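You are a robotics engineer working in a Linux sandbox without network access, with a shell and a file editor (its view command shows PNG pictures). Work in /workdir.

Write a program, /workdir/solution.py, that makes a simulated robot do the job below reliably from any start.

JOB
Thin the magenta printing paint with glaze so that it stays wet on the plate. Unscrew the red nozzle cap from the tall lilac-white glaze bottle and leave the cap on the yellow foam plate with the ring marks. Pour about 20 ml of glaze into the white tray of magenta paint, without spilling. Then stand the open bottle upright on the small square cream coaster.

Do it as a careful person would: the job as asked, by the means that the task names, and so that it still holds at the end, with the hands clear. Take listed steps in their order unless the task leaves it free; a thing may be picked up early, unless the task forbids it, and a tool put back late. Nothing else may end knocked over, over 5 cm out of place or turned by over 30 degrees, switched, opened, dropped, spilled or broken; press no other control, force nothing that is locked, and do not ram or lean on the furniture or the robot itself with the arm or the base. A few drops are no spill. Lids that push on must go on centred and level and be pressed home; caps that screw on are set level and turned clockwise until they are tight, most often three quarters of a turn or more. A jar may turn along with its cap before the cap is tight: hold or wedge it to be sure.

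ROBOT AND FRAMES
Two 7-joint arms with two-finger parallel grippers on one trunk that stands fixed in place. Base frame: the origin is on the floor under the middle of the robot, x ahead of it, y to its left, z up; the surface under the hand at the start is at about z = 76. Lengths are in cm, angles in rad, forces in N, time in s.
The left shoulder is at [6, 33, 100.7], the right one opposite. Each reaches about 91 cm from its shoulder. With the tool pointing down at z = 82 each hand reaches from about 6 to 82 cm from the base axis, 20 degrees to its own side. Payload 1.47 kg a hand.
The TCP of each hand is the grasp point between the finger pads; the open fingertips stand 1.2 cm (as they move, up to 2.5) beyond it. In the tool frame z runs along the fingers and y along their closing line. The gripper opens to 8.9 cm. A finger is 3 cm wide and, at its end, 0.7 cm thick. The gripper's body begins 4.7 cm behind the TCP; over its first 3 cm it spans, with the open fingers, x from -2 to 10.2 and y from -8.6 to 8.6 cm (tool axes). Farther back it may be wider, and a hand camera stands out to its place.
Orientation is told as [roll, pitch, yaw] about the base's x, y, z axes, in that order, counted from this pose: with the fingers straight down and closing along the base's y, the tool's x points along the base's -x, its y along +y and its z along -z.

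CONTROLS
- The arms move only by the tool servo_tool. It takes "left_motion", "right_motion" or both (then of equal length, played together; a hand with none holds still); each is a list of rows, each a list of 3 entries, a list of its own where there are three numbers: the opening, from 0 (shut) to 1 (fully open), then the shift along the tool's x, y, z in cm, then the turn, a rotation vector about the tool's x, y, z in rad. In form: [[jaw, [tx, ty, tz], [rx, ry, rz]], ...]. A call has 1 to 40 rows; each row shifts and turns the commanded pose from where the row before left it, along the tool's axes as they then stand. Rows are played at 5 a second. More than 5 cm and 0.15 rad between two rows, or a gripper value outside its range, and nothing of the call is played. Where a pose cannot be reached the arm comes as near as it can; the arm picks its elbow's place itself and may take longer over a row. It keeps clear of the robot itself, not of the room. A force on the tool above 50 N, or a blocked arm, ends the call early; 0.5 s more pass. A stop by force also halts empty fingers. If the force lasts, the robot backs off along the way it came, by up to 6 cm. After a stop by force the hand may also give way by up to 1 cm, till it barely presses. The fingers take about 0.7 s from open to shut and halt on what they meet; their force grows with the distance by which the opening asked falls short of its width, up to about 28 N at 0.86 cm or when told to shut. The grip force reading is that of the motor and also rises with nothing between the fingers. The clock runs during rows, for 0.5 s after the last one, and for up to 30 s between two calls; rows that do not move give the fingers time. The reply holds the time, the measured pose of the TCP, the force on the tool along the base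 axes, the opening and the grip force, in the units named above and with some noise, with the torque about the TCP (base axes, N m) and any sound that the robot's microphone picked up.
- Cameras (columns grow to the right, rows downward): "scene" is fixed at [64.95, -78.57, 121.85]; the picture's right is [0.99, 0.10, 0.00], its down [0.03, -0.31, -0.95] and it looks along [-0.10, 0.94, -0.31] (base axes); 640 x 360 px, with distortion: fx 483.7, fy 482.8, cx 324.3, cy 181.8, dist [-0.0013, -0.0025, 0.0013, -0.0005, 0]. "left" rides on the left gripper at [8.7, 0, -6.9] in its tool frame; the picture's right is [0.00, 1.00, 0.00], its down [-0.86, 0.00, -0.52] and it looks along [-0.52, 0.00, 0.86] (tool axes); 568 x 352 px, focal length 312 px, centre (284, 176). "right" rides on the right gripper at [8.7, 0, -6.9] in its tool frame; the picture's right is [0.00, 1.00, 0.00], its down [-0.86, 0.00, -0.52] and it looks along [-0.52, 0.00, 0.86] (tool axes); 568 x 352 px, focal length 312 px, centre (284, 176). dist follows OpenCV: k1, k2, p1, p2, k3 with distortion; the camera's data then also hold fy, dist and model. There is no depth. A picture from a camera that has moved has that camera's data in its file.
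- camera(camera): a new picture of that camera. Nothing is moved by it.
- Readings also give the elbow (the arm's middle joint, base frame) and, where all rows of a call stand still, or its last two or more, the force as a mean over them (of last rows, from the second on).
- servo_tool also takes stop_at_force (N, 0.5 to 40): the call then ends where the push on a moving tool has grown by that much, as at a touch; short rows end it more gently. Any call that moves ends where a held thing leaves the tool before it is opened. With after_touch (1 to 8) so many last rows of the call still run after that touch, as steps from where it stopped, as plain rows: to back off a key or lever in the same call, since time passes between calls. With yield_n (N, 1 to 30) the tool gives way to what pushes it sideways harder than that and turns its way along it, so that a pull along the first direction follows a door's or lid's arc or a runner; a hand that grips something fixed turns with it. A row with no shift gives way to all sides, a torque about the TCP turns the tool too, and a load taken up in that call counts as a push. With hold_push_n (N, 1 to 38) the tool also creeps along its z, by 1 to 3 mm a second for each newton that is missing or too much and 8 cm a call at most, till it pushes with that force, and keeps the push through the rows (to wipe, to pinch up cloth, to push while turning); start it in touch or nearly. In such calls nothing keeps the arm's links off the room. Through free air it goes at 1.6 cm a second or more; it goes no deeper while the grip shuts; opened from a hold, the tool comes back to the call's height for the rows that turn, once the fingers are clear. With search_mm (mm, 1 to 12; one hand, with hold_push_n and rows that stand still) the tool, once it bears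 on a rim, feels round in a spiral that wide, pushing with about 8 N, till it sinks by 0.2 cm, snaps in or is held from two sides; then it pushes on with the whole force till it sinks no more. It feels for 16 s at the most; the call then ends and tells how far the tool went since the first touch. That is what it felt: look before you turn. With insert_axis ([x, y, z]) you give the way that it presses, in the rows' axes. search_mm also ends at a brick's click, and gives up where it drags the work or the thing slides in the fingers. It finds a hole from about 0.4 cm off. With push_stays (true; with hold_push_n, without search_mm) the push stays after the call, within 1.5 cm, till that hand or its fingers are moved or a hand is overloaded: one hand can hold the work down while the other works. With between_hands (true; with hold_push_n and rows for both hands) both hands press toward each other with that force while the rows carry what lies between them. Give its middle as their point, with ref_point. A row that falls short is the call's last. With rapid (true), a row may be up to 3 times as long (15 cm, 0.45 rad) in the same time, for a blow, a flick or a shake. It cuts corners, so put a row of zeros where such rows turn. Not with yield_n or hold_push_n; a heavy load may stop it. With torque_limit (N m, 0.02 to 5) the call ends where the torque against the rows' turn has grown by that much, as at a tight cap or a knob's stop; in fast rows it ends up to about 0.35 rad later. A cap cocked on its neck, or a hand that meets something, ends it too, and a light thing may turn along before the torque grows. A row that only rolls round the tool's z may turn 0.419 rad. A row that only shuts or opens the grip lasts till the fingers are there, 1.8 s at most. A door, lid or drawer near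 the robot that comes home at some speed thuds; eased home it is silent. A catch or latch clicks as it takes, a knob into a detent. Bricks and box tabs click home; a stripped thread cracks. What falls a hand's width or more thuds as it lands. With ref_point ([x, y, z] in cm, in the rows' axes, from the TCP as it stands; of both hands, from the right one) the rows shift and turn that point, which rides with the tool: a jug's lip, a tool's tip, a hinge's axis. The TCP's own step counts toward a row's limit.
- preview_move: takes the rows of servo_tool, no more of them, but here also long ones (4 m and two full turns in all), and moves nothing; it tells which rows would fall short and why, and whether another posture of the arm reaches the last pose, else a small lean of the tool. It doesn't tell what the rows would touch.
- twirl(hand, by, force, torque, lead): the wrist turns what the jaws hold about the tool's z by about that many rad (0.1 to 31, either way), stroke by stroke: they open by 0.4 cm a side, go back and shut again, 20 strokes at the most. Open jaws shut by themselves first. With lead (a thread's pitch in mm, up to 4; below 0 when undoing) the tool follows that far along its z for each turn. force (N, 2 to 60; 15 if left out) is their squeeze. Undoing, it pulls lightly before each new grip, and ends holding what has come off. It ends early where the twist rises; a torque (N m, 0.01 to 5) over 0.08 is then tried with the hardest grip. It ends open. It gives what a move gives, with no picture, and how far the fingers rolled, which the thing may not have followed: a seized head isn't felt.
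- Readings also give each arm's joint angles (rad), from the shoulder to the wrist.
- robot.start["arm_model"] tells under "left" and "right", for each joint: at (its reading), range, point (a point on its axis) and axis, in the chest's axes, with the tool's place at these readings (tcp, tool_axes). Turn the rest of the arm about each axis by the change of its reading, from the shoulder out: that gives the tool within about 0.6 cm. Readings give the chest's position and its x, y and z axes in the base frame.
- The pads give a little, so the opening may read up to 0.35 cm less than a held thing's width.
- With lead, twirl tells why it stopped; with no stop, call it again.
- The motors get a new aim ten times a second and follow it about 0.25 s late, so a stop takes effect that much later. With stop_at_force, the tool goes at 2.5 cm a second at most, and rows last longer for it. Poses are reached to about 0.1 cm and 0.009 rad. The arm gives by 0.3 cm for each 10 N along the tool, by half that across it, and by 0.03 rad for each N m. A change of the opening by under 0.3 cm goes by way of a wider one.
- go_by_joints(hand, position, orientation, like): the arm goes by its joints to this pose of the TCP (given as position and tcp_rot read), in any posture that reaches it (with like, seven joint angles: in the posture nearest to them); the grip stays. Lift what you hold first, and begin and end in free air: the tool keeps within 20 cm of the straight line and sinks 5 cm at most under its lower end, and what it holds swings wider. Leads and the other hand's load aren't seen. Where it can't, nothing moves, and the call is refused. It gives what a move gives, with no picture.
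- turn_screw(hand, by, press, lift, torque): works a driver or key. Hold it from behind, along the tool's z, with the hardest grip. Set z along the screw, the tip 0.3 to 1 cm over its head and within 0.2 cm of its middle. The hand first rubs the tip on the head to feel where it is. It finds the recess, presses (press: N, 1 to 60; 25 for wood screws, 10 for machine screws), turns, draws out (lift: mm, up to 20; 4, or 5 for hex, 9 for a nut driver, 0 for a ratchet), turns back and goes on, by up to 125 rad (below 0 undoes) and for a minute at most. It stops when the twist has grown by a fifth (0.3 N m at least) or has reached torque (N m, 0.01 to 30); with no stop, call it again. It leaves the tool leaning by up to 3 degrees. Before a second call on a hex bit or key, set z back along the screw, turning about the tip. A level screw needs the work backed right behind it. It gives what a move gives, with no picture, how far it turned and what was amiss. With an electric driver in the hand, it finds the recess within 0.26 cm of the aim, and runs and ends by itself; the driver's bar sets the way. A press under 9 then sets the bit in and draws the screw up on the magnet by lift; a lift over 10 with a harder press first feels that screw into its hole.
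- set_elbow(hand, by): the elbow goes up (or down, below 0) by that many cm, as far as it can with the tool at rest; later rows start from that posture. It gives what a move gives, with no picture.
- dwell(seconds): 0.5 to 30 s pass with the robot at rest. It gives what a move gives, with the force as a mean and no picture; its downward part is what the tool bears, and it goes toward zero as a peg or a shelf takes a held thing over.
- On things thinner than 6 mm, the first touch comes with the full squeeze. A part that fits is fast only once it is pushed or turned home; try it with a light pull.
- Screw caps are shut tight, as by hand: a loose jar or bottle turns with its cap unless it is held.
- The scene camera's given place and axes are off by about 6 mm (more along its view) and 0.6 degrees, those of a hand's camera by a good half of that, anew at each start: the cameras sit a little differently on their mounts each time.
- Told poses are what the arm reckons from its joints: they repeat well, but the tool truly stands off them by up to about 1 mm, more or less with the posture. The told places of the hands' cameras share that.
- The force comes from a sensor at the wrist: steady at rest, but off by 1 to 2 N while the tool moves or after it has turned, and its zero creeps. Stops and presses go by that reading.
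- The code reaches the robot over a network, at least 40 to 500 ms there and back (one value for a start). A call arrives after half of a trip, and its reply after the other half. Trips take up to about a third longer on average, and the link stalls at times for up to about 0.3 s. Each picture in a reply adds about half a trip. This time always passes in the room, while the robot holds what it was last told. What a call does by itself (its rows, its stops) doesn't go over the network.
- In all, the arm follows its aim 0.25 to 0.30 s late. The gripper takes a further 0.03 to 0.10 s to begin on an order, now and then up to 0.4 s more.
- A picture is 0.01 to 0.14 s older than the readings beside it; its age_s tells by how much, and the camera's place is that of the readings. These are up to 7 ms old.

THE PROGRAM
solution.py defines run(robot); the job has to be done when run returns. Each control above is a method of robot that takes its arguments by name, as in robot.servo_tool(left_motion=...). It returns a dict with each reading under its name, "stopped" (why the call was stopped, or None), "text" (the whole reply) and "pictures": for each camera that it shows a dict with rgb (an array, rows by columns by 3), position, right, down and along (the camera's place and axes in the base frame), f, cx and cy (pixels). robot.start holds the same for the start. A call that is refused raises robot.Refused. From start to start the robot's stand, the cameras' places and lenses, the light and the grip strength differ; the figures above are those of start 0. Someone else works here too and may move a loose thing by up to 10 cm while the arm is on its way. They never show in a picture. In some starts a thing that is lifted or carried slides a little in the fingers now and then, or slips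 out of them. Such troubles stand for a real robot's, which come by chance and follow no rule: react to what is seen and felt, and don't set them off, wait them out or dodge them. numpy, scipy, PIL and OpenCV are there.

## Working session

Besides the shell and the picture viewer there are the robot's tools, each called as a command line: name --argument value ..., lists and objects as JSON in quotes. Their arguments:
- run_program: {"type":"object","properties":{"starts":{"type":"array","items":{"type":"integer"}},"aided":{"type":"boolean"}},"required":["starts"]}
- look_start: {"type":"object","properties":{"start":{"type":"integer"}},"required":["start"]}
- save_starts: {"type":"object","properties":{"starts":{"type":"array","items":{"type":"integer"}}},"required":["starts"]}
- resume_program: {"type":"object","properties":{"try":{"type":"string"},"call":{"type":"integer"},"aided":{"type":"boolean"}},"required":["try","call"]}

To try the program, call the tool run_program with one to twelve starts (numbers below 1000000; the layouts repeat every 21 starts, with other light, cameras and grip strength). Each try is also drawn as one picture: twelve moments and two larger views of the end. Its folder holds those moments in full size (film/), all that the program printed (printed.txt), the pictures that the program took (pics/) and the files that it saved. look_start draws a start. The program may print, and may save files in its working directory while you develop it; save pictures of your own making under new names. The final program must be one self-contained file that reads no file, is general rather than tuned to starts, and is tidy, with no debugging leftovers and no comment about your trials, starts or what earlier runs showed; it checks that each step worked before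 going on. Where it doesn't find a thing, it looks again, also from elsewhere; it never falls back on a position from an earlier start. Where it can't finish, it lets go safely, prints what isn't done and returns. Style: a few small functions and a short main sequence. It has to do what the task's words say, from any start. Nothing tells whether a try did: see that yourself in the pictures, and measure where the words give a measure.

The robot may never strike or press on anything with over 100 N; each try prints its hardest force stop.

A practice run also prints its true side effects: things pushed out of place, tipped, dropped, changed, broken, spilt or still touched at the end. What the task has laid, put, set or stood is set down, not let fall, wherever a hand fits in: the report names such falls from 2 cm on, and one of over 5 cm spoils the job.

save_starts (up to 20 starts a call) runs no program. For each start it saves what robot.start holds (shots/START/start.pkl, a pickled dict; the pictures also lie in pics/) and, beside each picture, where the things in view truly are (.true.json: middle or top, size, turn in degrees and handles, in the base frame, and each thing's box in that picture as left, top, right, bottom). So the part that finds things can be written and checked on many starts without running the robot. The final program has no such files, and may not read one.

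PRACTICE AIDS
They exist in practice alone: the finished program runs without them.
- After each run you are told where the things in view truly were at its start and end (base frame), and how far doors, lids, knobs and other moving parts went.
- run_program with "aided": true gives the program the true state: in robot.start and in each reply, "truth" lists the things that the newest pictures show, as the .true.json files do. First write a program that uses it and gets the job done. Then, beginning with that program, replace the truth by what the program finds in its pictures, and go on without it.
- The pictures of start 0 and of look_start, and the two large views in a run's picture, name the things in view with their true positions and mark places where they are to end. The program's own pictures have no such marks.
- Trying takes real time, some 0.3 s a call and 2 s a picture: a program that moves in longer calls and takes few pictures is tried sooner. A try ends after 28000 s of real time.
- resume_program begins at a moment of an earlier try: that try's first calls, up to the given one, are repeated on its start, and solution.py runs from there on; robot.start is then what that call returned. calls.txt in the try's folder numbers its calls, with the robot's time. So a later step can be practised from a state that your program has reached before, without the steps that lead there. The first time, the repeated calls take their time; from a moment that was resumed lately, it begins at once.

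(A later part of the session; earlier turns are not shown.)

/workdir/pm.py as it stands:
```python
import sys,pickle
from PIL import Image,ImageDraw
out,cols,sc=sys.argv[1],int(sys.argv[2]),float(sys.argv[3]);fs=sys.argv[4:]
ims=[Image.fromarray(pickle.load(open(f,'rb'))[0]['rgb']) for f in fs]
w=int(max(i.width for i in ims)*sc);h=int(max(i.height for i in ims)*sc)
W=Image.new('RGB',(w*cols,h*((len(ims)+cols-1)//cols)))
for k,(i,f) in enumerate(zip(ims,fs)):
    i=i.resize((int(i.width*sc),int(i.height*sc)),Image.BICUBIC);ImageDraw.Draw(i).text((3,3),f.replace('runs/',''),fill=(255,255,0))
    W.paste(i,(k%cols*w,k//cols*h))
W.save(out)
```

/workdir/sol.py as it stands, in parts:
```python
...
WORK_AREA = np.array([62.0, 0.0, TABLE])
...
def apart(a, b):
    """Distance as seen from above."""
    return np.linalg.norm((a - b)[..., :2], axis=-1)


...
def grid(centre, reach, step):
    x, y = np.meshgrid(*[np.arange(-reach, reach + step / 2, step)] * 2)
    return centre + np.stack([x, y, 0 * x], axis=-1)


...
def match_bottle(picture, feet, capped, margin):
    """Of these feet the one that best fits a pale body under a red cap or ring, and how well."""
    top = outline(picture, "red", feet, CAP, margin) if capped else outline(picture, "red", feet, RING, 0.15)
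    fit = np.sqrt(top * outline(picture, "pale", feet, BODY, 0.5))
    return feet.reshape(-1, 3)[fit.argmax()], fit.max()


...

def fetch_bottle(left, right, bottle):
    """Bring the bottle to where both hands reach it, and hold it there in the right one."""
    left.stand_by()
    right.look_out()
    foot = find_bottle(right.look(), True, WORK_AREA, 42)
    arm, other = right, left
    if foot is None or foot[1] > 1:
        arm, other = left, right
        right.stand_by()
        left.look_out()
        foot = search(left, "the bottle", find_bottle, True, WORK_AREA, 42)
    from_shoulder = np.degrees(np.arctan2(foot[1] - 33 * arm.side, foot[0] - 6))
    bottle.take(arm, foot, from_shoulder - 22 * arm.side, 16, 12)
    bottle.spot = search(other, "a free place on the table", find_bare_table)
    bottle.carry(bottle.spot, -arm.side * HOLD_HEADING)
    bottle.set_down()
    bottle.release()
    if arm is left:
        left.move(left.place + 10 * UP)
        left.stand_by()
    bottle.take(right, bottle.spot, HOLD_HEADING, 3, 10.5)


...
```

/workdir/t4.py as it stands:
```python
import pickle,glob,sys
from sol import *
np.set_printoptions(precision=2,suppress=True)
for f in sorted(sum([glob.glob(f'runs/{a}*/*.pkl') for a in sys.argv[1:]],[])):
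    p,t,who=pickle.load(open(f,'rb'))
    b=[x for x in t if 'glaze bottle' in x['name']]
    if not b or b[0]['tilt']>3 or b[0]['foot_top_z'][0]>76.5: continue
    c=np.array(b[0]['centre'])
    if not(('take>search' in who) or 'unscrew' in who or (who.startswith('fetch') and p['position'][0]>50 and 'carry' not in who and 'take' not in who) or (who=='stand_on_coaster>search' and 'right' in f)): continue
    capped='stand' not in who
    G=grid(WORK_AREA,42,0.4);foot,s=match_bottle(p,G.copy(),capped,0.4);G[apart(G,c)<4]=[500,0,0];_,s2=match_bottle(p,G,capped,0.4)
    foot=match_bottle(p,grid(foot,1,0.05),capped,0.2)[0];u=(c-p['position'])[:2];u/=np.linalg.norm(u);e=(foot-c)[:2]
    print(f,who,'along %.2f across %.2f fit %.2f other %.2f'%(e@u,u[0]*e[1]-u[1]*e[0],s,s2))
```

run_program --starts '[1,2,6,7,8,9,10,11]' --aided true

```text
start 1: the program ran to its end; ended at 140 s after 76 calls; force stops 0; side effects: none; picture: runs/012_start1/film.png
truly, at the start (base frame, cm): glaze bottle middle [87.7, -6.7, 84.7], turned -86.0 degrees; paint tray middle [40.0, -18.0, 77.0], turned -90.0 degrees; blank pulpboard coaster middle [40.0, 5.0, 76.1], turned -90.0 degrees; craft foam plate middle [58.6, -11.2, 76.3], turned -90.0 degrees; paint tray middle [55.5, -33.5, 77.0], turned -88.0 degrees
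truly, at the end (base frame, cm): glaze bottle middle [40.1, 3.8, 85.0], turned -29.0 degrees; paint tray middle [40.0, -18.0, 77.0], turned -90.0 degrees; blank pulpboard coaster middle [40.0, 5.0, 76.1], turned -90.0 degrees; craft foam plate middle [58.6, -11.2, 76.3], turned -90.0 degrees; nozzle cap middle [62.0, -5.0, 78.2], turned 154.0 degrees; paint tray middle [55.5, -33.5, 77.0], turned -88.0 degrees; gel printing plate middle [61.7, 19.5, 76.6], turned -90.0 degrees; paper sheet middle [62.2, 49.5, 76.0], its own corners [[51.2, 63.3, 76.0], [51.6, 35.4, 76.0], [73.2, 35.7, 76.0], [72.8, 63.6, 76.0]], 100% lying open
REAL 289

start 2: the program ran to its end; ended at 123 s after 78 calls; force stops 0; side effects: none; picture: runs/012_start2/film.png
truly, at the start (base frame, cm): glaze bottle middle [87.7, -1.7, 84.7], turned -86.0 degrees; paint tray middle [40.0, -13.0, 77.0], turned -90.0 degrees; blank pulpboard coaster middle [40.0, 10.0, 76.1], turned -90.0 degrees; paint tray middle [55.5, -28.5, 77.0], turned -88.0 degrees; craft foam plate middle [58.6, -6.2, 76.3], turned -90.0 degrees
truly, at the end (base frame, cm): glaze bottle middle [40.3, 9.8, 85.0], turned -30.0 degrees; paint tray middle [40.0, -13.0, 77.0], turned -90.0 degrees; blank pulpboard coaster middle [40.0, 10.0, 76.1], turned -90.0 degrees; craft foam plate middle [58.6, -6.2, 76.3], turned -90.0 degrees; nozzle cap middle [62.2, 0.0, 78.2], turned 150.0 degrees; paint tray middle [55.5, -28.5, 77.0], turned -88.0 degrees; gel printing plate middle [61.7, 24.5, 76.6], turned -90.0 degrees
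REAL 250

start 6: the program ran to its end; ended at 142 s after 96 calls; force stops 0; side effects: none; picture: runs/012_start6/film.png
truly, at the start (base frame, cm): glaze bottle middle [87.7, 3.3, 84.7], turned -86.0 degrees; paint tray middle [40.0, -8.0, 77.0], turned -90.0 degrees; blank pulpboard coaster middle [40.0, 15.0, 76.1], turned -90.0 degrees; paint tray middle [55.5, -23.5, 77.0], turned -88.0 degrees; craft foam plate middle [58.6, -1.2, 76.3], turned -90.0 degrees
truly, at the end (base frame, cm): glaze bottle middle [40.4, 15.8, 85.0], turned -150.0 degrees; paint tray middle [40.0, -8.0, 77.0], turned -90.0 degrees; blank pulpboard coaster middle [40.0, 15.0, 76.1], turned -90.0 degrees; craft foam plate middle [58.6, -1.2, 76.3], turned -90.0 degrees; nozzle cap middle [61.4, 4.3, 78.2], turned 32.0 degrees; paint tray middle [55.5, -23.5, 77.0], turned -88.0 degrees; gel printing plate middle [61.7, 29.5, 76.6], turned -90.0 degrees
truly, parts that move: brayer roller turns from 0 (shut) to 360 (open) degrees: 0 at the start, 0 to 0 on the way, 0 at the end
REAL 301

start 7: the program ran to its end; ended at 103 s after 58 calls; force stops 0; side effects: glaze bottle is still touched; picture: runs/012_start7/film.png
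truly, at the start (base frame, cm): glaze bottle middle [87.7, -6.7, 84.7], turned -86.0 degrees; paint tray middle [40.0, -18.0, 77.0], turned -90.0 degrees; blank pulpboard coaster middle [40.0, 5.0, 76.1], turned -90.0 degrees; paint tray middle [55.5, -33.5, 77.0], turned -88.0 degrees; gel printing plate middle [61.7, 19.5, 76.6], turned -90.0 degrees; craft foam plate middle [58.6, -11.2, 76.3], turned -90.0 degrees
truly, at the end (base frame, cm): glaze bottle middle [46.7, -3.4, 84.7], turned -30.0 degrees; paint tray middle [40.0, -18.0, 77.0], turned -90.0 degrees; blank pulpboard coaster middle [40.0, 5.0, 76.1], turned -90.0 degrees; nozzle cap middle [61.3, -3.9, 78.2], turned 150.0 degrees; craft foam plate middle [58.6, -11.2, 76.3], turned -90.0 degrees; gel printing plate middle [61.7, 19.5, 76.6], turned -90.0 degrees; tape dispenser middle [85.3, 7.8, 79.1], turned -78.0 degrees; paint tray middle [55.5, -33.5, 77.0], turned -88.0 degrees; print offcut middle [88.1, -21.4, 79.2], its own corners [[89.3, -15.9, 79.1], [83.0, -23.7, 79.1], [86.9, -26.8, 79.2], [93.2, -19.0, 79.1]], 100% lying open; wax block middle [94.2, -13.4, 78.3], turned -123.0 degrees; texture stamp middle [93.8, -16.9, 78.6], turned -123.0 degrees; marker middle [98.2, 0.3, 82.6], turned -90.0 degrees; ball stylus middle [98.9, -8.0, 82.7], turned -90.0 degrees; mop brush middle [99.0, 3.9, 83.2], turned -90.0 degrees; monoprint middle [87.0, -29.6, 79.1], its own corners [[88.0, -15.2, 79.1], [74.2, -36.5, 79.1], [85.9, -44.1, 79.1], [99.8, -22.8, 79.1]], 100% lying open; glitter paste tub middle [95.7, 9.1, 79.1], turned -90.0 degrees
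Stopped: the cap on the plate cannot be seen. Not done: leave the cap on the plate, pour the glaze, stand the bottle on the coaster.
LETGO
REAL 216

start 8: the program ran to its end; ended at 103 s after 74 calls; force stops 0; side effects: none; picture: runs/012_start8/film.png
truly, at the start (base frame, cm): glaze bottle middle [87.7, -1.7, 84.7], turned -86.0 degrees; paint tray middle [40.0, -13.0, 77.0], turned -90.0 degrees; blank pulpboard coaster middle [40.0, 10.0, 76.1], turned -90.0 degrees; gel printing plate middle [61.7, 24.5, 76.6], turned -90.0 degrees; craft foam plate middle [58.6, -6.2, 76.3], turned -90.0 degrees; paint tray middle [55.5, -28.5, 77.0], turned -88.0 degrees
truly, at the end (base frame, cm): glaze bottle middle [39.6, 10.0, 85.0], turned -30.0 degrees; paint tray middle [40.0, -13.0, 77.0], turned -90.0 degrees; blank pulpboard coaster middle [40.0, 10.0, 76.1], turned -90.0 degrees; craft foam plate middle [58.6, -6.2, 76.3], turned -90.0 degrees; nozzle cap middle [61.3, 0.0, 78.2], turned 150.0 degrees; paint tray middle [55.5, -28.5, 77.0], turned -88.0 degrees; gel printing plate middle [61.7, 24.5, 76.6], turned -90.0 degrees
REAL 227

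start 9: the program ran to its end; ended at 118 s after 76 calls; force stops 0; side effects: none; picture: runs/012_start9/film.png
truly, at the start (base frame, cm): glaze bottle middle [87.7, -6.7, 84.7], turned -86.0 degrees; paint tray middle [40.0, -18.0, 77.0], turned -90.0 degrees; blank pulpboard coaster middle [40.0, 5.0, 76.1], turned -90.0 degrees; gel printing plate middle [61.7, 19.5, 76.6], turned -90.0 degrees; craft foam plate middle [58.6, -11.2, 76.3], turned -90.0 degrees; paint tray middle [55.5, -33.5, 77.0], turned -88.0 degrees
truly, at the end (base frame, cm): glaze bottle middle [39.8, 6.4, 85.0], turned -26.0 degrees; paint tray middle [40.0, -18.0, 77.0], turned -90.0 degrees; blank pulpboard coaster middle [40.0, 5.0, 76.1], turned -90.0 degrees; craft foam plate middle [58.6, -11.2, 76.3], turned -90.0 degrees; nozzle cap middle [61.0, -4.0, 78.2], turned 154.0 degrees; paint tray middle [55.5, -33.5, 77.0], turned -88.0 degrees; gel printing plate middle [61.7, 19.5, 76.6], turned -90.0 degrees; paper sheet middle [62.2, 49.5, 76.0], its own corners [[51.2, 63.2, 76.0], [51.7, 35.4, 76.0], [73.2, 35.7, 76.0], [72.8, 63.6, 76.0]], 100% lying open
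REAL 245

start 10: the program ran to its end; ended at 101 s after 78 calls; force stops 0; side effects: none; picture: runs/012_start10/film.png
truly, at the start (base frame, cm): glaze bottle middle [87.7, -1.7, 84.7], turned -86.0 degrees; paint tray middle [40.0, -13.0, 77.0], turned -90.0 degrees; blank pulpboard coaster middle [40.0, 10.0, 76.1], turned -90.0 degrees; gel printing plate middle [61.7, 24.5, 76.6], turned -90.0 degrees; paint tray middle [55.5, -28.5, 77.0], turned -88.0 degrees; craft foam plate middle [58.6, -6.2, 76.3], turned -90.0 degrees
truly, at the end (base frame, cm): glaze bottle middle [40.2, 9.8, 85.0], turned -35.0 degrees; paint tray middle [40.0, -13.0, 77.0], turned -90.0 degrees; blank pulpboard coaster middle [40.0, 10.0, 76.1], turned -90.0 degrees; craft foam plate middle [58.6, -6.2, 76.3], turned -90.0 degrees; nozzle cap middle [62.2, -1.1, 78.2], turned 145.0 degrees; paint tray middle [55.5, -28.5, 77.0], turned -88.0 degrees; gel printing plate middle [61.7, 24.5, 76.6], turned -90.0 degrees
REAL 230

start 11: the program ran to its end; ended at 106 s after 78 calls; force stops 0; side effects: none; picture: runs/012_start11/film.png
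truly, at the start (base frame, cm): glaze bottle middle [87.7, -1.7, 84.7], turned -86.0 degrees; paint tray middle [40.0, -13.0, 77.0], turned -90.0 degrees; blank pulpboard coaster middle [40.0, 10.0, 76.1], turned -90.0 degrees; paint tray middle [55.5, -28.5, 77.0], turned -88.0 degrees; craft foam plate middle [58.6, -6.2, 76.3], turned -90.0 degrees; gel printing plate middle [61.7, 24.5, 76.6], turned -90.0 degrees
truly, at the end (base frame, cm): glaze bottle middle [40.1, 9.7, 85.0], turned -31.0 degrees; paint tray middle [40.0, -13.0, 77.0], turned -90.0 degrees; blank pulpboard coaster middle [40.0, 10.0, 76.1], turned -90.0 degrees; craft foam plate middle [58.6, -6.2, 76.3], turned -90.0 degrees; nozzle cap middle [62.0, -0.5, 78.2], turned 150.0 degrees; paint tray middle [55.5, -28.5, 77.0], turned -88.0 degrees; gel printing plate middle [61.7, 24.5, 76.6], turned -90.0 degrees
REAL 224
```

```bash
cd /workdir; python3 t4.py 012 | sed 's/runs.012_//;s/fetch_bottle//'; for d in runs/012*; do echo $d; grep '^ *ring_h' $d/log.txt | awk '{printf "%s ",$2}'; echo; grep -e 'rolled' $d/log.txt | cut -c1-220; done
```

```text
start1/004_right.pkl  along 0.64 across 0.54 fit 0.48 other 0.15
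start1/006_right.pkl >take>search along 0.54 across 0.27 fit 0.64 other 0.14
start1/008_right.pkl >take>search along 0.50 across 0.24 fit 0.65 other 0.12
start1/010_right.pkl >take>search along 0.55 across 0.20 fit 0.53 other 0.17
start1/028_right.pkl >take>search along 0.58 across 0.15 fit 0.46 other 0.16
start1/030_right.pkl >take>search along 0.53 across 0.18 fit 0.41 other 0.16
start1/032_right.pkl >take>search along 0.88 across 0.12 fit 0.28 other 0.10
start1/037_left.pkl unscrew_cap>search along -0.21 across -0.14 fit 0.31 other 0.17
start1/039_left.pkl unscrew_cap>search along -0.48 across -0.38 fit 0.46 other 0.13
start1/075_right.pkl stand_on_coaster>search along 1.10 across 0.22 fit 0.27 other 0.12
start10/004_right.pkl  along 0.58 across 0.18 fit 0.46 other 0.17
start10/006_right.pkl >take>search along 0.03 across 0.11 fit 0.53 other 0.15
start10/008_right.pkl >take>search along 0.03 across 0.04 fit 0.55 other 0.10
start10/010_right.pkl >take>search along -0.00 across 0.00 fit 0.40 other 0.15
start10/032_right.pkl >take>search along -0.15 across 0.03 fit 0.41 other 0.13
start10/034_right.pkl >take>search along -0.14 across 0.07 fit 0.37 other 0.10
start10/036_right.pkl >take>search along -0.35 across 0.01 fit 0.35 other 0.09
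start10/041_left.pkl unscrew_cap>search along -0.68 across -0.49 fit 0.26 other 0.15
start10/043_left.pkl unscrew_cap>search along -0.61 across -0.22 fit 0.50 other 0.17
start10/077_right.pkl stand_on_coaster>search along 0.46 across 0.02 fit 0.25 other 0.10
start11/004_right.pkl  along 1.13 across 0.38 fit 0.55 other 0.23
start11/006_right.pkl >take>search along 0.44 across 0.41 fit 0.61 other 0.18
start11/008_right.pkl >take>search along 0.40 across 0.38 fit 0.57 other 0.12
start11/010_right.pkl >take>search along 0.10 across 0.44 fit 0.45 other 0.17
start11/030_right.pkl >take>search along 0.61 across 0.30 fit 0.46 other 0.15
start11/032_right.pkl >take>search along 0.90 across 0.33 fit 0.30 other 0.10
start11/034_right.pkl >take>search along 0.30 across 0.31 fit 0.32 other 0.10
start11/039_left.pkl unscrew_cap>search along -0.20 across -0.10 fit 0.31 other 0.17
start11/041_left.pkl unscrew_cap>search along -0.35 across -0.01 fit 0.51 other 0.17
start11/077_right.pkl stand_on_coaster>search along 1.10 across 0.21 fit 0.33 other 0.14
start2/004_right.pkl  along -0.26 across 0.40 fit 0.47 other 0.12
start2/006_right.pkl >take>search along -0.19 across 0.16 fit 0.60 other 0.16
start2/008_right.pkl >take>search along -0.15 across 0.13 fit 0.59 other 0.11
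start2/010_right.pkl >take>search along -0.08 across 0.14 fit 0.55 other 0.14
start2/030_right.pkl >take>search along -0.06 across 0.26 fit 0.45 other 0.13
start2/032_right.pkl >take>search along 0.18 across 0.18 fit 0.38 other 0.10
start2/034_right.pkl >take>search along -0.18 across 0.18 fit 0.32 other 0.11
start2/039_left.pkl unscrew_cap>search along -0.48 across -0.38 fit 0.23 other 0.14
start2/041_left.pkl unscrew_cap>search along -0.71 across -0.37 fit 0.47 other 0.14
start2/077_right.pkl stand_on_coaster>search along 0.54 across 0.21 fit 0.29 other 0.14
start6/004_right.pkl  along 0.88 across 0.20 fit 0.50 other 0.17
start6/007_left.pkl >search along -0.56 across 0.58 fit 0.54 other 0.12
start6/009_left.pkl >take>search along -0.88 across 0.27 fit 0.57 other 0.12
start6/011_left.pkl >take>search along -0.95 across 0.27 fit 0.60 other 0.11
start6/013_left.pkl >take>search along -1.02 across 0.28 fit 0.49 other 0.10
start6/027_left.pkl >carry>take>search along -0.94 across 0.31 fit 0.56 other 0.11
start6/029_left.pkl >carry>take>search along -0.94 across 0.35 fit 0.57 other 0.11
start6/031_left.pkl >carry>take>search along -1.03 across 0.32 fit 0.44 other 0.10
start6/050_right.pkl >take>search along 0.11 across 0.34 fit 0.43 other 0.13
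start6/052_right.pkl >take>search along -0.10 across 0.37 fit 0.37 other 0.10
start6/054_right.pkl >take>search along -0.02 across 0.25 fit 0.28 other 0.10
start6/059_left.pkl unscrew_cap>search along 0.51 across -0.49 fit 0.28 other 0.15
start6/061_left.pkl unscrew_cap>search along 0.35 across -0.30 fit 0.54 other 0.19
start6/095_right.pkl stand_on_coaster>search along 0.67 across 0.39 fit 0.35 other 0.19
start7/004_right.pkl  along -0.09 across 0.41 fit 0.46 other 0.16
start7/006_right.pkl >take>search along -0.38 across 0.24 fit 0.53 other 0.10
start7/008_right.pkl >take>search along -0.31 across 0.25 fit 0.54 other 0.10
start7/010_right.pkl >take>search along -0.17 across 0.19 fit 0.45 other 0.11
start7/030_right.pkl >take>search along -0.55 across 0.35 fit 0.43 other 0.10
start7/032_right.pkl >take>search along -0.42 across 0.26 fit 0.40 other 0.12
start7/034_right.pkl >take>search along 0.10 across 0.34 fit 0.24 other 0.11
start7/039_left.pkl unscrew_cap>search along 0.25 across -0.15 fit 0.22 other 0.14
start7/041_left.pkl unscrew_cap>search along -0.00 across -0.05 fit 0.40 other 0.12
start8/004_right.pkl  along 0.37 across 0.22 fit 0.54 other 0.17
start8/006_right.pkl >take>search along 0.17 across 0.11 fit 0.58 other 0.17
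start8/008_right.pkl >take>search along 0.31 across 0.06 fit 0.60 other 0.12
start8/010_right.pkl >take>search along 0.18 across 0.04 fit 0.47 other 0.15
start8/030_right.pkl >take>search along 0.21 across 0.02 fit 0.42 other 0.13
start8/032_right.pkl >take>search along 0.28 across 0.16 fit 0.34 other 0.12
start8/034_right.pkl >take>search along 0.16 across 0.08 fit 0.33 other 0.09
start8/039_left.pkl unscrew_cap>search along 0.00 across 0.30 fit 0.35 other 0.16
start8/041_left.pkl unscrew_cap>search along -0.20 across 0.25 fit 0.47 other 0.16
start8/073_right.pkl stand_on_coaster>search along 0.92 across 0.04 fit 0.24 other 0.11
start9/004_right.pkl  along -0.81 across 0.04 fit 0.50 other 0.18
start9/006_right.pkl >take>search along -0.97 across 0.08 fit 0.62 other 0.12
start9/008_right.pkl >take>search along -0.83 across 0.10 fit 0.54 other 0.09
start9/010_right.pkl >take>search along -0.76 across 0.09 fit 0.51 other 0.12
start9/028_right.pkl >take>search along -1.33 across 0.22 fit 0.38 other 0.11
start9/030_right.pkl >take>search along -1.08 across 0.22 fit 0.41 other 0.13
start9/032_right.pkl >take>search along -0.69 across 0.15 fit 0.29 other 0.11
start9/037_left.pkl unscrew_cap>search along 0.58 across 0.21 fit 0.19 other 0.15
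start9/039_left.pkl unscrew_cap>search along 0.46 across 0.05 fit 0.44 other 0.12
start9/075_right.pkl stand_on_coaster>search along -0.87 across 0.25 fit 0.32 other 0.13
runs/012_start1
16.25 16.25 16.25 16.1 16.35 16.3 15.95 15.95 16.0 15.95 15.9 15.95 15.95 15.85 15.95 16.0 
41 [163] unscrew_cap left 79.2 [46.54, -4.29, 95.59] [1.1, 0.0, -1.0] 2.59 [0.48, 0.291, 0.3, 1.717, -0.093, 1.148, 2.726] fingers rolled: -5.061 strokes: 2 stopped: it has come off its thread and is still held
runs/012_start10
15.75 15.75 15.85 15.65 15.75 16.15 14.75 15.7 16.2 16.25 16.15 16.25 16.2 16.2 16.15 16.2 16.25 
45 [136] unscrew_cap left 59.6 [44.89, 0.44, 95.54] [0.6, 0.8, 0.2] 2.65 [0.257, 0.148, 0.466, 1.913, -0.075, 1.096, 2.674] fingers rolled: -5.061 strokes: 2 stopped: it has come off its thread and is still held
runs/012_start11
16.5 16.5 16.55 16.65 16.25 16.6 16.3 16.15 16.15 16.15 16.2 16.15 16.15 16.15 16.15 16.1 16.15 
43 [130] unscrew_cap left 61.4 [44.85, 0.14, 95.58] [-0.4, 0.6, -0.1] 2.64 [0.272, 0.155, 0.456, 1.902, -0.08, 1.103, 2.681] fingers rolled: -5.061 strokes: 2 stopped: it has come off its thread and is still held
runs/012_start2
16.2 16.2 16.25 16.2 16.2 16.0 16.6 16.15 16.15 16.2 16.15 16.1 16.15 16.1 16.2 16.1 16.3 
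43 [146] unscrew_cap left 71.0 [44.92, 0.33, 95.67] [-0.9, 0.6, -0.1] 2.64 [0.244, 0.154, 0.482, 1.904, -0.084, 1.101, 2.683] fingers rolled: -5.061 strokes: 2 stopped: it has come off its thread and is still held
runs/012_start6
16.05 16.05 14.0 12.1 16.2 16.2 16.2 16.05 16.25 16.15 16.0 16.05 16.05 15.85 16.0 16.0 16.0 16.05 15.95 
63 [186] unscrew_cap left 93.9 [45.91, 3.13, 95.56] [-0.4, -0.6, -0.2] 2.64 [0.204, 0.115, 0.457, 1.95, -0.059, 1.086, 2.611] fingers rolled: -5.061 strokes: 2 stopped: it has come off its thread and is still held
runs/012_start7
16.1 16.15 16.25 15.45 16.1 16.15 16.15 15.85 
43 [158] unscrew_cap left 77.8 [46.65, -3.18, 95.7] [0.1, -0.1, 0.3] 2.65 [0.454, 0.269, 0.309, 1.745, -0.093, 1.143, 2.71] fingers rolled: -5.061 strokes: 2 stopped: it has come off its thread and is still held
runs/012_start8
16.3 16.3 16.35 16.4 16.4 16.3 16.2 16.15 16.25 16.2 16.1 16.15 16.05 16.15 16.3 
43 [135] unscrew_cap left 60.5 [45.0, 0.2, 95.59] [1.4, -0.8, 0.5] 2.63 [0.267, 0.155, 0.459, 1.902, -0.079, 1.098, 2.676] fingers rolled: -5.061 strokes: 2 stopped: it has come off its thread and is still held
runs/012_start9
16.3 16.3 16.35 16.25 16.4 16.0 15.8 15.85 15.85 15.8 15.7 15.75 15.85 15.9 15.75 15.8 
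41 [139] unscrew_cap left 66.9 [46.09, -2.31, 95.63] [-0.5, 0.4, -0.2] 2.59 [0.382, 0.237, 0.377, 1.796, -0.098, 1.126, 2.712] fingers rolled: -5.061 strokes: 2 stopped: it has come off its thread and is still held
```

```bash
cd /workdir && fs=""; for d in runs/012*; do n=$(grep -B1 find_cap $d/log.txt | head -1 | cut -d' ' -f1); fs="$fs $d/0${n}_left.pkl"; done; python3 pm.py /tmp/m.png 3 1 $fs runs/012_start7/056_left.pkl
```

```text
(no output)
```

View /tmp/m.png

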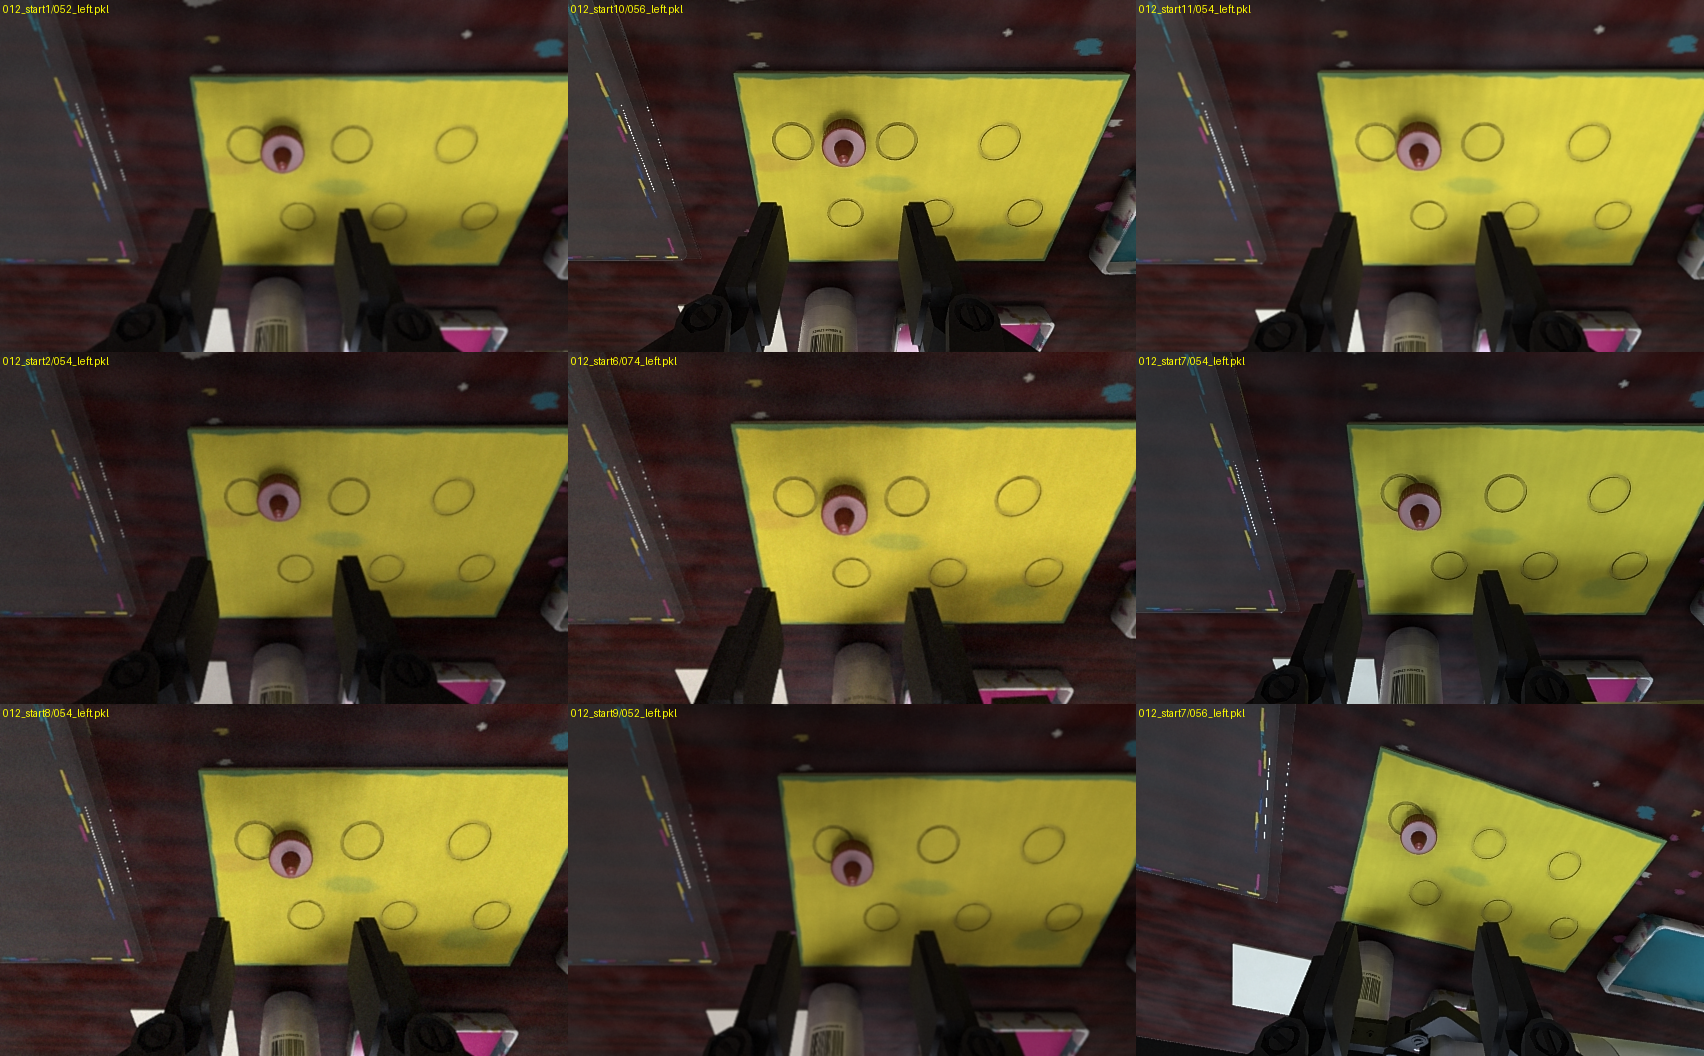

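```bash
cd /workdir && grep -v match_b runs/012_start6/log.txt | sed -n '14,58p' | cut -c1-220; echo; grep -v match_b runs/012_start10/log.txt | sed -n '11,38p' | cut -c1-200; echo;  grep -v match_b runs/012_start7/log.txt | sed -n '17,28p' | cut -c1-200; python3 pm.py /tmp/m.png 3 1 runs/012_start6/0{16,20,22,24,34}*.pkl runs/012_start10/0{21,23,25,27}*.pkl runs/012_start7/019*.pkl 2>&1 | tail -1
```

```text
13 [30] fetch_bottle>take>search LOOK left [('glaze bottle', [87.7, 3.3, 84.7], 0), ('nozzle cap', [87.7, 3.3, 93.7], 0)]
14 [32] fetch_bottle>take>move left 18.6 [86.66, 4.56, 87.98] [0.0, -0.1, -0.3] 8.89 [0.099, 1.166, 0.443, 0.929, 1.721, 0.271, -2.258]
15 [36] fetch_bottle>take>grip left 20.7 [86.62, 4.55, 88.06] [-0.7, -0.1, 2.0] 4.6 [0.098, 1.166, 0.447, 0.932, 1.724, 0.272, -2.264]
16 [37] fetch_bottle>take>ring_height LOOK left [('glaze bottle', [87.9, 3.4, 84.7], 0), ('nozzle cap', [87.9, 3.4, 93.8], 0)]
      ring_height 16.05 [87.02  4.24 76.06]
17 [38] fetch_bottle>search LOOK right [('glaze bottle', [87.9, 3.4, 84.7], 0), ('nozzle cap', [87.9, 3.4, 93.8], 0)]
      find_room [46.2  4.2 76. ]
18 [39] fetch_bottle>carry>lift>ring_height LOOK left [('glaze bottle', [87.9, 3.4, 84.7], 0), ('nozzle cap', [87.9, 3.4, 93.8], 0)]
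      ring_height 16.05 [87.02  4.24 76.06]
19 [44] fetch_bottle>carry>lift>move left 23.8 [86.66, 4.56, 91.4] [-0.2, 0.2, -3.1] 4.6 [0.103, 1.098, 0.429, 0.965, 1.67, 0.26, -2.166]
20 [46] fetch_bottle>carry>lift>ring_height LOOK left [('glaze bottle', [88.4, 3.2, 84.9], 1), ('nozzle cap', [88.2, 3.1, 93.9], 1)]
      ring_height 14.0 [86.99  4.2  79.4 ]
21 [49] fetch_bottle>carry>lift>move left 25.5 [86.67, 4.59, 93.68] [0.1, 0.1, -0.4] 3.56 [0.106, 1.058, 0.417, 0.981, 1.634, 0.258, -2.103]
22 [51] fetch_bottle>carry>lift>ring_height LOOK left [('glaze bottle', [88.1, 3.2, 84.7], 1), ('nozzle cap', [88.2, 3.2, 93.8], 1)]
      ring_height 12.1 [87.07  4.2  79.63]
23 [55] fetch_bottle>carry>lift>move left 27.6 [86.59, 4.54, 97.35] [0.1, 0.1, -3.4] 2.64 [0.124, 0.993, 0.38, 1.004, 1.552, 0.257, -1.97]
24 [57] fetch_bottle>carry>release>grip left 29.3 [86.66, 4.59, 97.45] [0.2, 0.1, -0.5] 8.84 [0.124, 0.995, 0.382, 1.0, 1.553, 0.258, -1.976]
25 [61] fetch_bottle>carry>release>move left 31.3 [79.19, 11.25, 102.49] [0.2, 0.1, -0.7] 8.84 [-0.134, 0.593, 0.492, 1.517, 1.787, 0.335, -2.197]
26 [63] fetch_bottle>carry>take>move left 33.1 [78.73, 11.44, 93.99] [0.2, 0.0, -0.5] 8.84 [-0.136, 0.705, 0.463, 1.546, 2.019, 0.408, -2.503]
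27 [64] fetch_bottle>carry>take>search LOOK left [('glaze bottle', [88.0, 3.3, 84.7], 0), ('nozzle cap', [88.0, 3.3, 93.7], 0)]
28 [67] fetch_bottle>carry>take>move left 35.1 [83.71, 7.43, 93.04] [0.0, 0.1, -0.5] 8.84 [0.009, 0.915, 0.421, 1.227, 1.881, 0.332, -2.358]
29 [69] fetch_bottle>carry>take>search LOOK left [('glaze bottle', [88.0, 3.3, 84.7], 0), ('nozzle cap', [88.0, 3.3, 93.7], 0)]
30 [71] fetch_bottle>carry>take>move left 36.8 [86.47, 5.25, 91.01] [0.2, 0.4, -0.3] 8.84 [0.113, 1.075, 0.363, 0.997, 1.73, 0.304, -2.182]
31 [73] fetch_bottle>carry>take>search LOOK left [('glaze bottle', [88.0, 3.3, 84.7], 0), ('nozzle cap', [88.0, 3.3, 93.7], 0)]
32 [75] fetch_bottle>carry>take>move left 38.6 [87.03, 4.59, 87.93] [0.1, 0.0, -0.7] 8.84 [0.138, 1.169, 0.36, 0.906, 1.733, 0.307, -2.201]
33 [78] fetch_bottle>carry>take>grip left 40.4 [87.04, 4.64, 87.96] [-0.9, 0.3, 0.3] 4.69 [0.138, 1.169, 0.36, 0.906, 1.735, 0.307, -2.199]
34 [80] fetch_bottle>carry>take>ring_height LOOK left [('glaze bottle', [88.2, 3.5, 84.7], 1), ('nozzle cap', [88.3, 3.5, 93.8], 1)]
      ring_height 16.2 [87.36  4.31 75.96]
35 [81] fetch_bottle>carry>lift>ring_height LOOK left [('glaze bottle', [88.2, 3.5, 84.7], 1), ('nozzle cap', [88.3, 3.5, 93.8], 1)]
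      ring_height 16.2 [87.36  4.31 75.96]
36 [85] fetch_bottle>carry>lift>move left 42.5 [86.99, 4.62, 91.42] [0.0, 0.4, -3.5] 4.69 [0.141, 1.1, 0.346, 0.944, 1.684, 0.295, -2.115]
37 [86] fetch_bottle>carry>lift>ring_height LOOK left [('glaze bottle', [88.2, 3.5, 88.2], 1), ('nozzle cap', [88.3, 3.5, 97.2], 1)]
      ring_height 16.2 [87.31  4.29 79.42]
38 [92] fetch_bottle>carry>move left 45.5 [73.36, 4.67, 91.51] [0.2, 0.3, -3.4] 4.64 [-0.119, 0.724, 0.456, 1.621, 1.695, 0.651, -2.365]
39 [94] fetch_bottle>carry>lift>ring_height LOOK left [('glaze bottle', [74.2, 3.2, 88.2], 0), ('nozzle cap', [74.2, 3.2, 97.3], 0)]
      ring_height 16.05 [73.65  4.24 79.51]
40 [100] fetch_bottle>carry>move left 48.6 [59.81, 4.66, 91.48] [0.2, 0.0, -3.3] 4.64 [-0.276, 0.506, 0.508, 1.986, 1.499, 0.955, -2.409]
41 [101] fetch_bottle>carry>lift>ring_height LOOK left [('glaze bottle', [60.1, 3.0, 88.2], 0), ('nozzle cap', [60.1, 3.0, 97.3], 0)]
      ring_height 16.25 [59.93  4.13 79.33]
42 [106] fetch_bottle>carry>move left 51.6 [46.4, 4.7, 91.68] [-0.1, 0.1, -3.2] 4.6 [-0.339, 0.332, 0.52, 2.218, 1.285, 1.229, -2.461]
43 [108] fetch_bottle>carry>lift>ring_height LOOK left [('glaze bottle', [46.1, 3.0, 88.2], 0), ('nozzle cap', [46.0, 3.0, 97.2], 0)]
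      ring_height 16.15 [46.33  4.24 79.58]
44 [115] fetch_bottle>set_down>lower>move left 55.4 [46.39, 4.67, 88.16] [-0.1, 0.0, -0.4] 4.6 [-0.319, 0.428, 0.506, 2.208, 1.281, 1.182, -2.532] stopped in row 14 (left hand): the force on the tool changed by as much a
45 [118] fetch_bottle>release>grip left 57.1 [46.39, 4.67, 88.17] [-0.2, 0.0, 0.0] 8.89 [-0.319, 0.428, 0.506, 2.208, 1.281, 1.182, -2.532]
46 [120] fetch_bottle>release>move left 59.1 [48.11, 14.56, 93.17] [-0.2, -0.3, 0.0] 8.89 [-0.475, 0.323, 0.405, 2.157, 1.114, 1.426, -2.443]

10 [19] fetch_bottle>take>search LOOK right [('glaze bottle', [87.7, -1.7, 84.7], 0), ('nozzle cap', [87.7, -1.7, 93.7], 0)]
11 [22] fetch_bottle>take>move right 12.6 [87.22, -2.07, 88.03] [-0.5, -1.3, -0.6] 8.88 [0.171, 1.236, 0.405, 0.81, 1.581, 0.283, -2.093]
12 [24] fetch_bottle>take>grip right 14.1 [87.27, -2.09, 88.07] [-1.1, -1.5, 1.7] 4.67 [0.169, 1.239, 0.41, 0.805, 1.588, 0.283, -2.107]
13 [26] fetch_bottle>take>ring_height LOOK right [('glaze bottle', [87.7, -1.7, 84.7], 0), ('nozzle cap', [87.7, -1.7, 93.7], 0)]
      ring_height 15.75 [87.68 -1.77 76.07]
14 [27] fetch_bottle>search LOOK left [('glaze bottle', [87.7, -1.7, 84.7], 0), ('nozzle cap', [87.7, -1.7, 93.7], 0)]
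      find_room [45. -0. 76.]
15 [28] fetch_bottle>carry>lift>ring_height LOOK right [('glaze bottle', [87.7, -1.7, 84.7], 0), ('nozzle cap', [87.7, -1.7, 93.7], 0)]
      ring_height 15.75 [87.68 -1.77 76.07]
16 [31] fetch_bottle>carry>lift>move right 15.9 [87.25, -2.11, 91.38] [-0.5, -1.4, -3.7] 4.67 [0.171, 1.168, 0.389, 0.848, 1.545, 0.278, -2.025]
17 [33] fetch_bottle>carry>lift>ring_height LOOK right [('glaze bottle', [87.7, -1.8, 88.0], 0), ('nozzle cap', [87.7, -1.8, 97.1], 0)]
      ring_height 15.85 [87.65 -1.79 79.38]
18 [37] fetch_bottle>carry>move right 18.2 [76.7, -1.8, 91.45] [-0.7, -1.3, -3.3] 4.67 [-0.08, 0.848, 0.541, 1.447, 1.682, 0.485, -2.34]
19 [38] fetch_bottle>carry>lift>ring_height LOOK right [('glaze bottle', [77.0, -1.4, 88.1], 0), ('nozzle cap', [77.1, -1.4, 97.1], 0)]
      ring_height 15.65 [76.93 -1.36 79.55]
20 [43] fetch_bottle>carry>move right 20.4 [66.1, -1.39, 91.43] [-0.4, -1.5, -3.7] 4.55 [-0.216, 0.649, 0.583, 1.799, 1.595, 0.728, -2.4]
21 [45] fetch_bottle>carry>lift>ring_height LOOK right [('glaze bottle', [66.3, -0.8, 88.0], 0), ('nozzle cap', [66.3, -0.8, 97.1], 0)]
      ring_height 15.75 [66.32 -0.87 79.43]
22 [49] fetch_bottle>carry>move right 22.7 [55.69, -1.01, 91.53] [-0.5, -1.7, -3.3] 4.55 [-0.295, 0.487, 0.606, 2.042, 1.461, 0.939, -2.412]
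23 [50] fetch_bottle>carry>lift>ring_height LOOK right [('glaze bottle', [55.7, -0.4, 88.1], 1), ('nozzle cap', [55.7, -0.3, 97.2], 1)]
      ring_height 16.15 [55.71 -0.55 79.53]
24 [55] fetch_bottle>carry>move right 24.9 [45.03, -0.41, 91.05] [-0.5, -1.5, -3.4] 4.55 [-0.332, 0.36, 0.635, 2.232, 1.347, 1.117, -2.471]
25 [56] fetch_bottle>carry>lift>ring_height LOOK right [('glaze bottle', [44.9, 0.1, 87.1], 1), ('nozzle cap', [45.0, 0.0, 96.2], 1)]
      ring_height 14.75 [44.96  0.04 79.45]
26 [58] fetch_bottle>carry>lift>move right 26.0 [45.04, -0.47, 92.14] [-0.5, -1.6, -3.5] 4.55 [-0.339, 0.328, 0.639, 2.236, 1.349, 1.134, -2.449]
27 [59] fetch_bottle>carry>lift>ring_height LOOK right [('glaze bottle', [44.9, 0.1, 88.2], 1), ('nozzle cap', [45.0, -0.1, 97.3], 1)]
      ring_height 15.7 [44.97 -0.02 79.54]
28 [65] fetch_bottle>set_down>lower>move right 29.3 [45.04, -0.4, 88.63] [-0.6, 0.5, -0.6] 4.55 [-0.314, 0.429, 0.62, 2.225, 1.346, 1.086, -2.524] stopped in row 13 (right hand): the force on the tool

      find_room [47.  -3.6 76. ]
15 [38] fetch_bottle>carry>lift>ring_height LOOK right [('glaze bottle', [87.6, -6.6, 84.7], 1), ('nozzle cap', [87.6, -6.5, 93.8], 1)]
      ring_height 16.15 [87.43 -6.71 76.02]
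16 [42] fetch_bottle>carry>lift>move right 22.9 [87.03, -6.91, 91.37] [6.4, -0.1, 0.5] 4.72 [0.072, 1.079, 0.421, 0.995, 1.698, 0.267, -2.192]
17 [44] fetch_bottle>carry>lift>ring_height LOOK right [('glaze bottle', [87.6, -6.5, 88.1], 1), ('nozzle cap', [87.6, -6.4, 97.1], 1)]
      ring_height 16.25 [87.38 -6.66 79.42]
18 [50] fetch_bottle>carry>move right 26.5 [73.63, -6.2, 91.34] [6.6, -0.3, -0.9] 4.64 [-0.188, 0.735, 0.518, 1.634, 1.672, 0.628, -2.377]
19 [52] fetch_bottle>carry>lift>ring_height LOOK right [('glaze bottle', [74.0, -5.7, 88.0], 1), ('nozzle cap', [73.9, -5.7, 97.0], 1)]
      ring_height 15.45 [73.91 -5.77 79.54]
20 [55] fetch_bottle>carry>lift>move right 28.5 [73.66, -6.16, 91.89] [6.1, 0.3, -1.0] 4.64 [-0.188, 0.724, 0.518, 1.634, 1.665, 0.627, -2.363]
21 [56] fetch_bottle>carry>lift>ring_height LOOK right [('glaze bottle', [74.0, -5.7, 88.6], 1), ('nozzle cap', [73.9, -5.7, 97.6], 1)]
      ring_height 16.1 [73.94 -5.73 79.44]
FileNotFoundError: [Errno 2] No such file or directory: 'runs/012_start6/024*.pkl'
```

```bash
cd /workdir && python3 pm.py /tmp/m.png 3 1 runs/012_start6/0{16,20,22}*.pkl runs/012_start10/0{21,23,25}*.pkl runs/012_start7/0{17,19,39}*.pkl runs/012_start9/037*.pkl runs/012_start9/039*.pkl runs/012_start11/004*.pkl; grep -v match_b runs/012_start7/log.txt | sed -n '8,16p' | cut -c1-200; cat > t5.py <<'EOF'
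import pickle,glob,sys
import sol
from sol import *
np.set_printoptions(precision=2,suppress=True)
D=[]
for f in sorted(sum([glob.glob(f'runs/{a}*/*.pkl') for a in sys.argv[1:]],[])):
    p,t,who=pickle.load(open(f,'rb'))
    b=[x for x in t if 'glaze bottle' in x['name']]
    if not b or b[0]['tilt']>3 or b[0]['foot_top_z'][0]>76.5: continue
    c=np.array(b[0]['centre'])
    if 'take>search' in who: k='take%d%s'%(c[0]>60,'n' if apart(c,p['position'])<9 else 'f')
    elif 'unscrew' in who: k='top'
    elif who.startswith('fetch') and p['position'][0]>50 and 'carry' not in who and 'take' not in who: k='far'
    elif who=='stand_on_coaster>search' and 'right' in f: k='open'
    else: continue
    D.append((k,p,c))
old=sol.colour
def variant(v):
    def col(picture,name):
        if name!='red': return old(picture,name)
        r, g, b = cv2.split(cv2.GaussianBlur(picture["rgb"].astype(np.float32), (0, 0), 0.8))
        x=r - np.maximum(g, b) - abs(g - b)
        return eval(v)
    sol.colour=col
for v in ['np.clip(x/70,0,1)','np.clip(x/40,0,1)*np.clip((r-50)/60,0,1)','np.clip(x*r/7000,0,1)','np.clip(x/30,0,1)*np.clip((r-50)/50,0,1)']:
    variant(v);R={}
    for k,p,c in D:
        capped=k!='open'
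        G=grid(WORK_AREA,42,0.4) if k=='far' else grid(np.append(c[:2],76),15,.4)
        foot,s=match_bottle(p,G.copy(),capped,0.4);G[apart(G,c)<4]=[500,0,0];_,s2=match_bottle(p,G,capped,0.4)
        foot=match_bottle(p,grid(foot,1,0.05),capped,0.2)[0];u=(c-p['position'])[:2];u/=np.linalg.norm(u);e=(foot-c)[:2]
        R.setdefault(k,[]).append([s,s2,e@u])
    print(v)
    for k,a in sorted(R.items()):
        a=np.array(a);print('  ',k,len(a),'minfit %.2f maxother %.2f minratio %.2f along %.2f+-%.2f'%(a[:,0].min(),a[:,1].max(),(a[:,0]/a[:,1]).min(),a[:,2].mean(),a[:,2].std()))
EOF
python3 t5.py 011 012
```

```text
7 [18] fetch_bottle>take>move right 12.6 [83.43, -10.04, 93.01] [6.2, -0.3, 3.5] 8.88 [-0.08, 0.895, 0.499, 1.279, 1.89, 0.298, -2.419]
8 [20] fetch_bottle>take>search LOOK right [('glaze bottle', [87.7, -6.7, 84.7], 0), ('nozzle cap', [87.7, -6.7, 93.7], 0)]
9 [23] fetch_bottle>take>move right 14.8 [86.18, -7.74, 91.13] [6.3, -0.3, 3.7] 8.88 [0.024, 1.045, 0.456, 1.066, 1.772, 0.278, -2.288]
10 [24] fetch_bottle>take>search LOOK right [('glaze bottle', [87.7, -6.7, 84.7], 0), ('nozzle cap', [87.7, -6.7, 93.7], 0)]
11 [27] fetch_bottle>take>move right 17.2 [87.01, -6.96, 88.0] [6.3, -0.4, 3.3] 8.88 [0.065, 1.143, 0.435, 0.963, 1.752, 0.281, -2.283]
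12 [31] fetch_bottle>take>grip right 19.1 [87.04, -7.0, 88.02] [6.3, -0.8, 5.6] 4.72 [0.063, 1.145, 0.436, 0.963, 1.754, 0.281, -2.286]
13 [33] fetch_bottle>take>ring_height LOOK right [('glaze bottle', [87.6, -6.6, 84.7], 1), ('nozzle cap', [87.6, -6.5, 93.8], 1)]
      ring_height 16.1 [87.43 -6.71 76.02]
14 [36] fetch_bottle>search LOOK left [('glaze bottle', [87.6, -6.6, 84.7], 1), ('nozzle cap', [87.6, -6.5, 93.8], 1)]
np.clip(x/70,0,1)
   far 11 minfit 0.46 maxother 0.23 minratio 2.38 along 0.22+-0.59
   open 8 minfit 0.19 maxother 0.15 minratio 1.30 along 0.61+-0.60
   take0f 19 minfit 0.30 maxother 0.15 minratio 2.77 along -0.01+-0.58
   take0n 8 minfit 0.24 maxother 0.12 minratio 2.22 along 0.19+-0.39
   take1f 18 minfit 0.54 maxother 0.19 minratio 3.15 along -0.32+-0.50
   take1n 12 minfit 0.42 maxother 0.17 minratio 3.01 along -0.13+-0.52
   top 18 minfit 0.18 maxother 0.19 minratio 1.29 along -0.09+-0.40
np.clip(x/40,0,1)*np.clip((r-50)/60,0,1)
   far 11 minfit 0.52 maxother 0.26 minratio 2.42 along 0.23+-0.62
   open 8 minfit 0.24 maxother 0.18 minratio 1.77 along 0.64+-0.59
   take0f 19 minfit 0.33 maxother 0.17 minratio 2.54 along 0.12+-0.71
   take0n 8 minfit 0.28 maxother 0.15 minratio 2.12 along 0.27+-0.39
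   take1f 18 minfit 0.55 maxother 0.17 minratio 3.90 along -0.32+-0.49
   take1n 12 minfit 0.43 maxother 0.14 minratio 3.64 along -0.13+-0.53
   top 18 minfit 0.22 maxother 0.09 minratio 3.88 along -0.06+-0.42
np.clip(x*r/7000,0,1)
   far 11 minfit 0.48 maxother 0.24 minratio 2.52 along 0.20+-0.61
   open 8 minfit 0.23 maxother 0.13 minratio 1.80 along 0.69+-0.62
   take0f 19 minfit 0.32 maxother 0.16 minratio 2.64 along 0.06+-0.69
   take0n 8 minfit 0.26 maxother 0.15 minratio 2.15 along 0.25+-0.38
   take1f 18 minfit 0.54 maxother 0.17 minratio 3.52 along -0.31+-0.49
   take1n 12 minfit 0.42 maxother 0.13 minratio 4.02 along -0.13+-0.53
   top 18 minfit 0.19 maxother 0.13 minratio 1.79 along -0.07+-0.41
np.clip(x/30,0,1)*np.clip((r-50)/50,0,1)
   far 11 minfit 0.56 maxother 0.27 minratio 2.35 along 0.28+-0.67
   open 8 minfit 0.25 maxother 0.22 minratio 1.60 along 0.58+-0.60
   take0f 19 minfit 0.34 maxother 0.17 minratio 2.53 along 0.08+-0.70
   take0n 8 minfit 0.28 maxother 0.16 minratio 2.10 along 0.27+-0.40
   take1f 18 minfit 0.56 maxother 0.16 minratio 3.80 along -0.33+-0.53
   take1n 12 minfit 0.45 maxother 0.16 minratio 3.19 along -0.13+-0.53
   top 18 minfit 0.26 maxother 0.11 minratio 3.88 along -0.06+-0.41
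```

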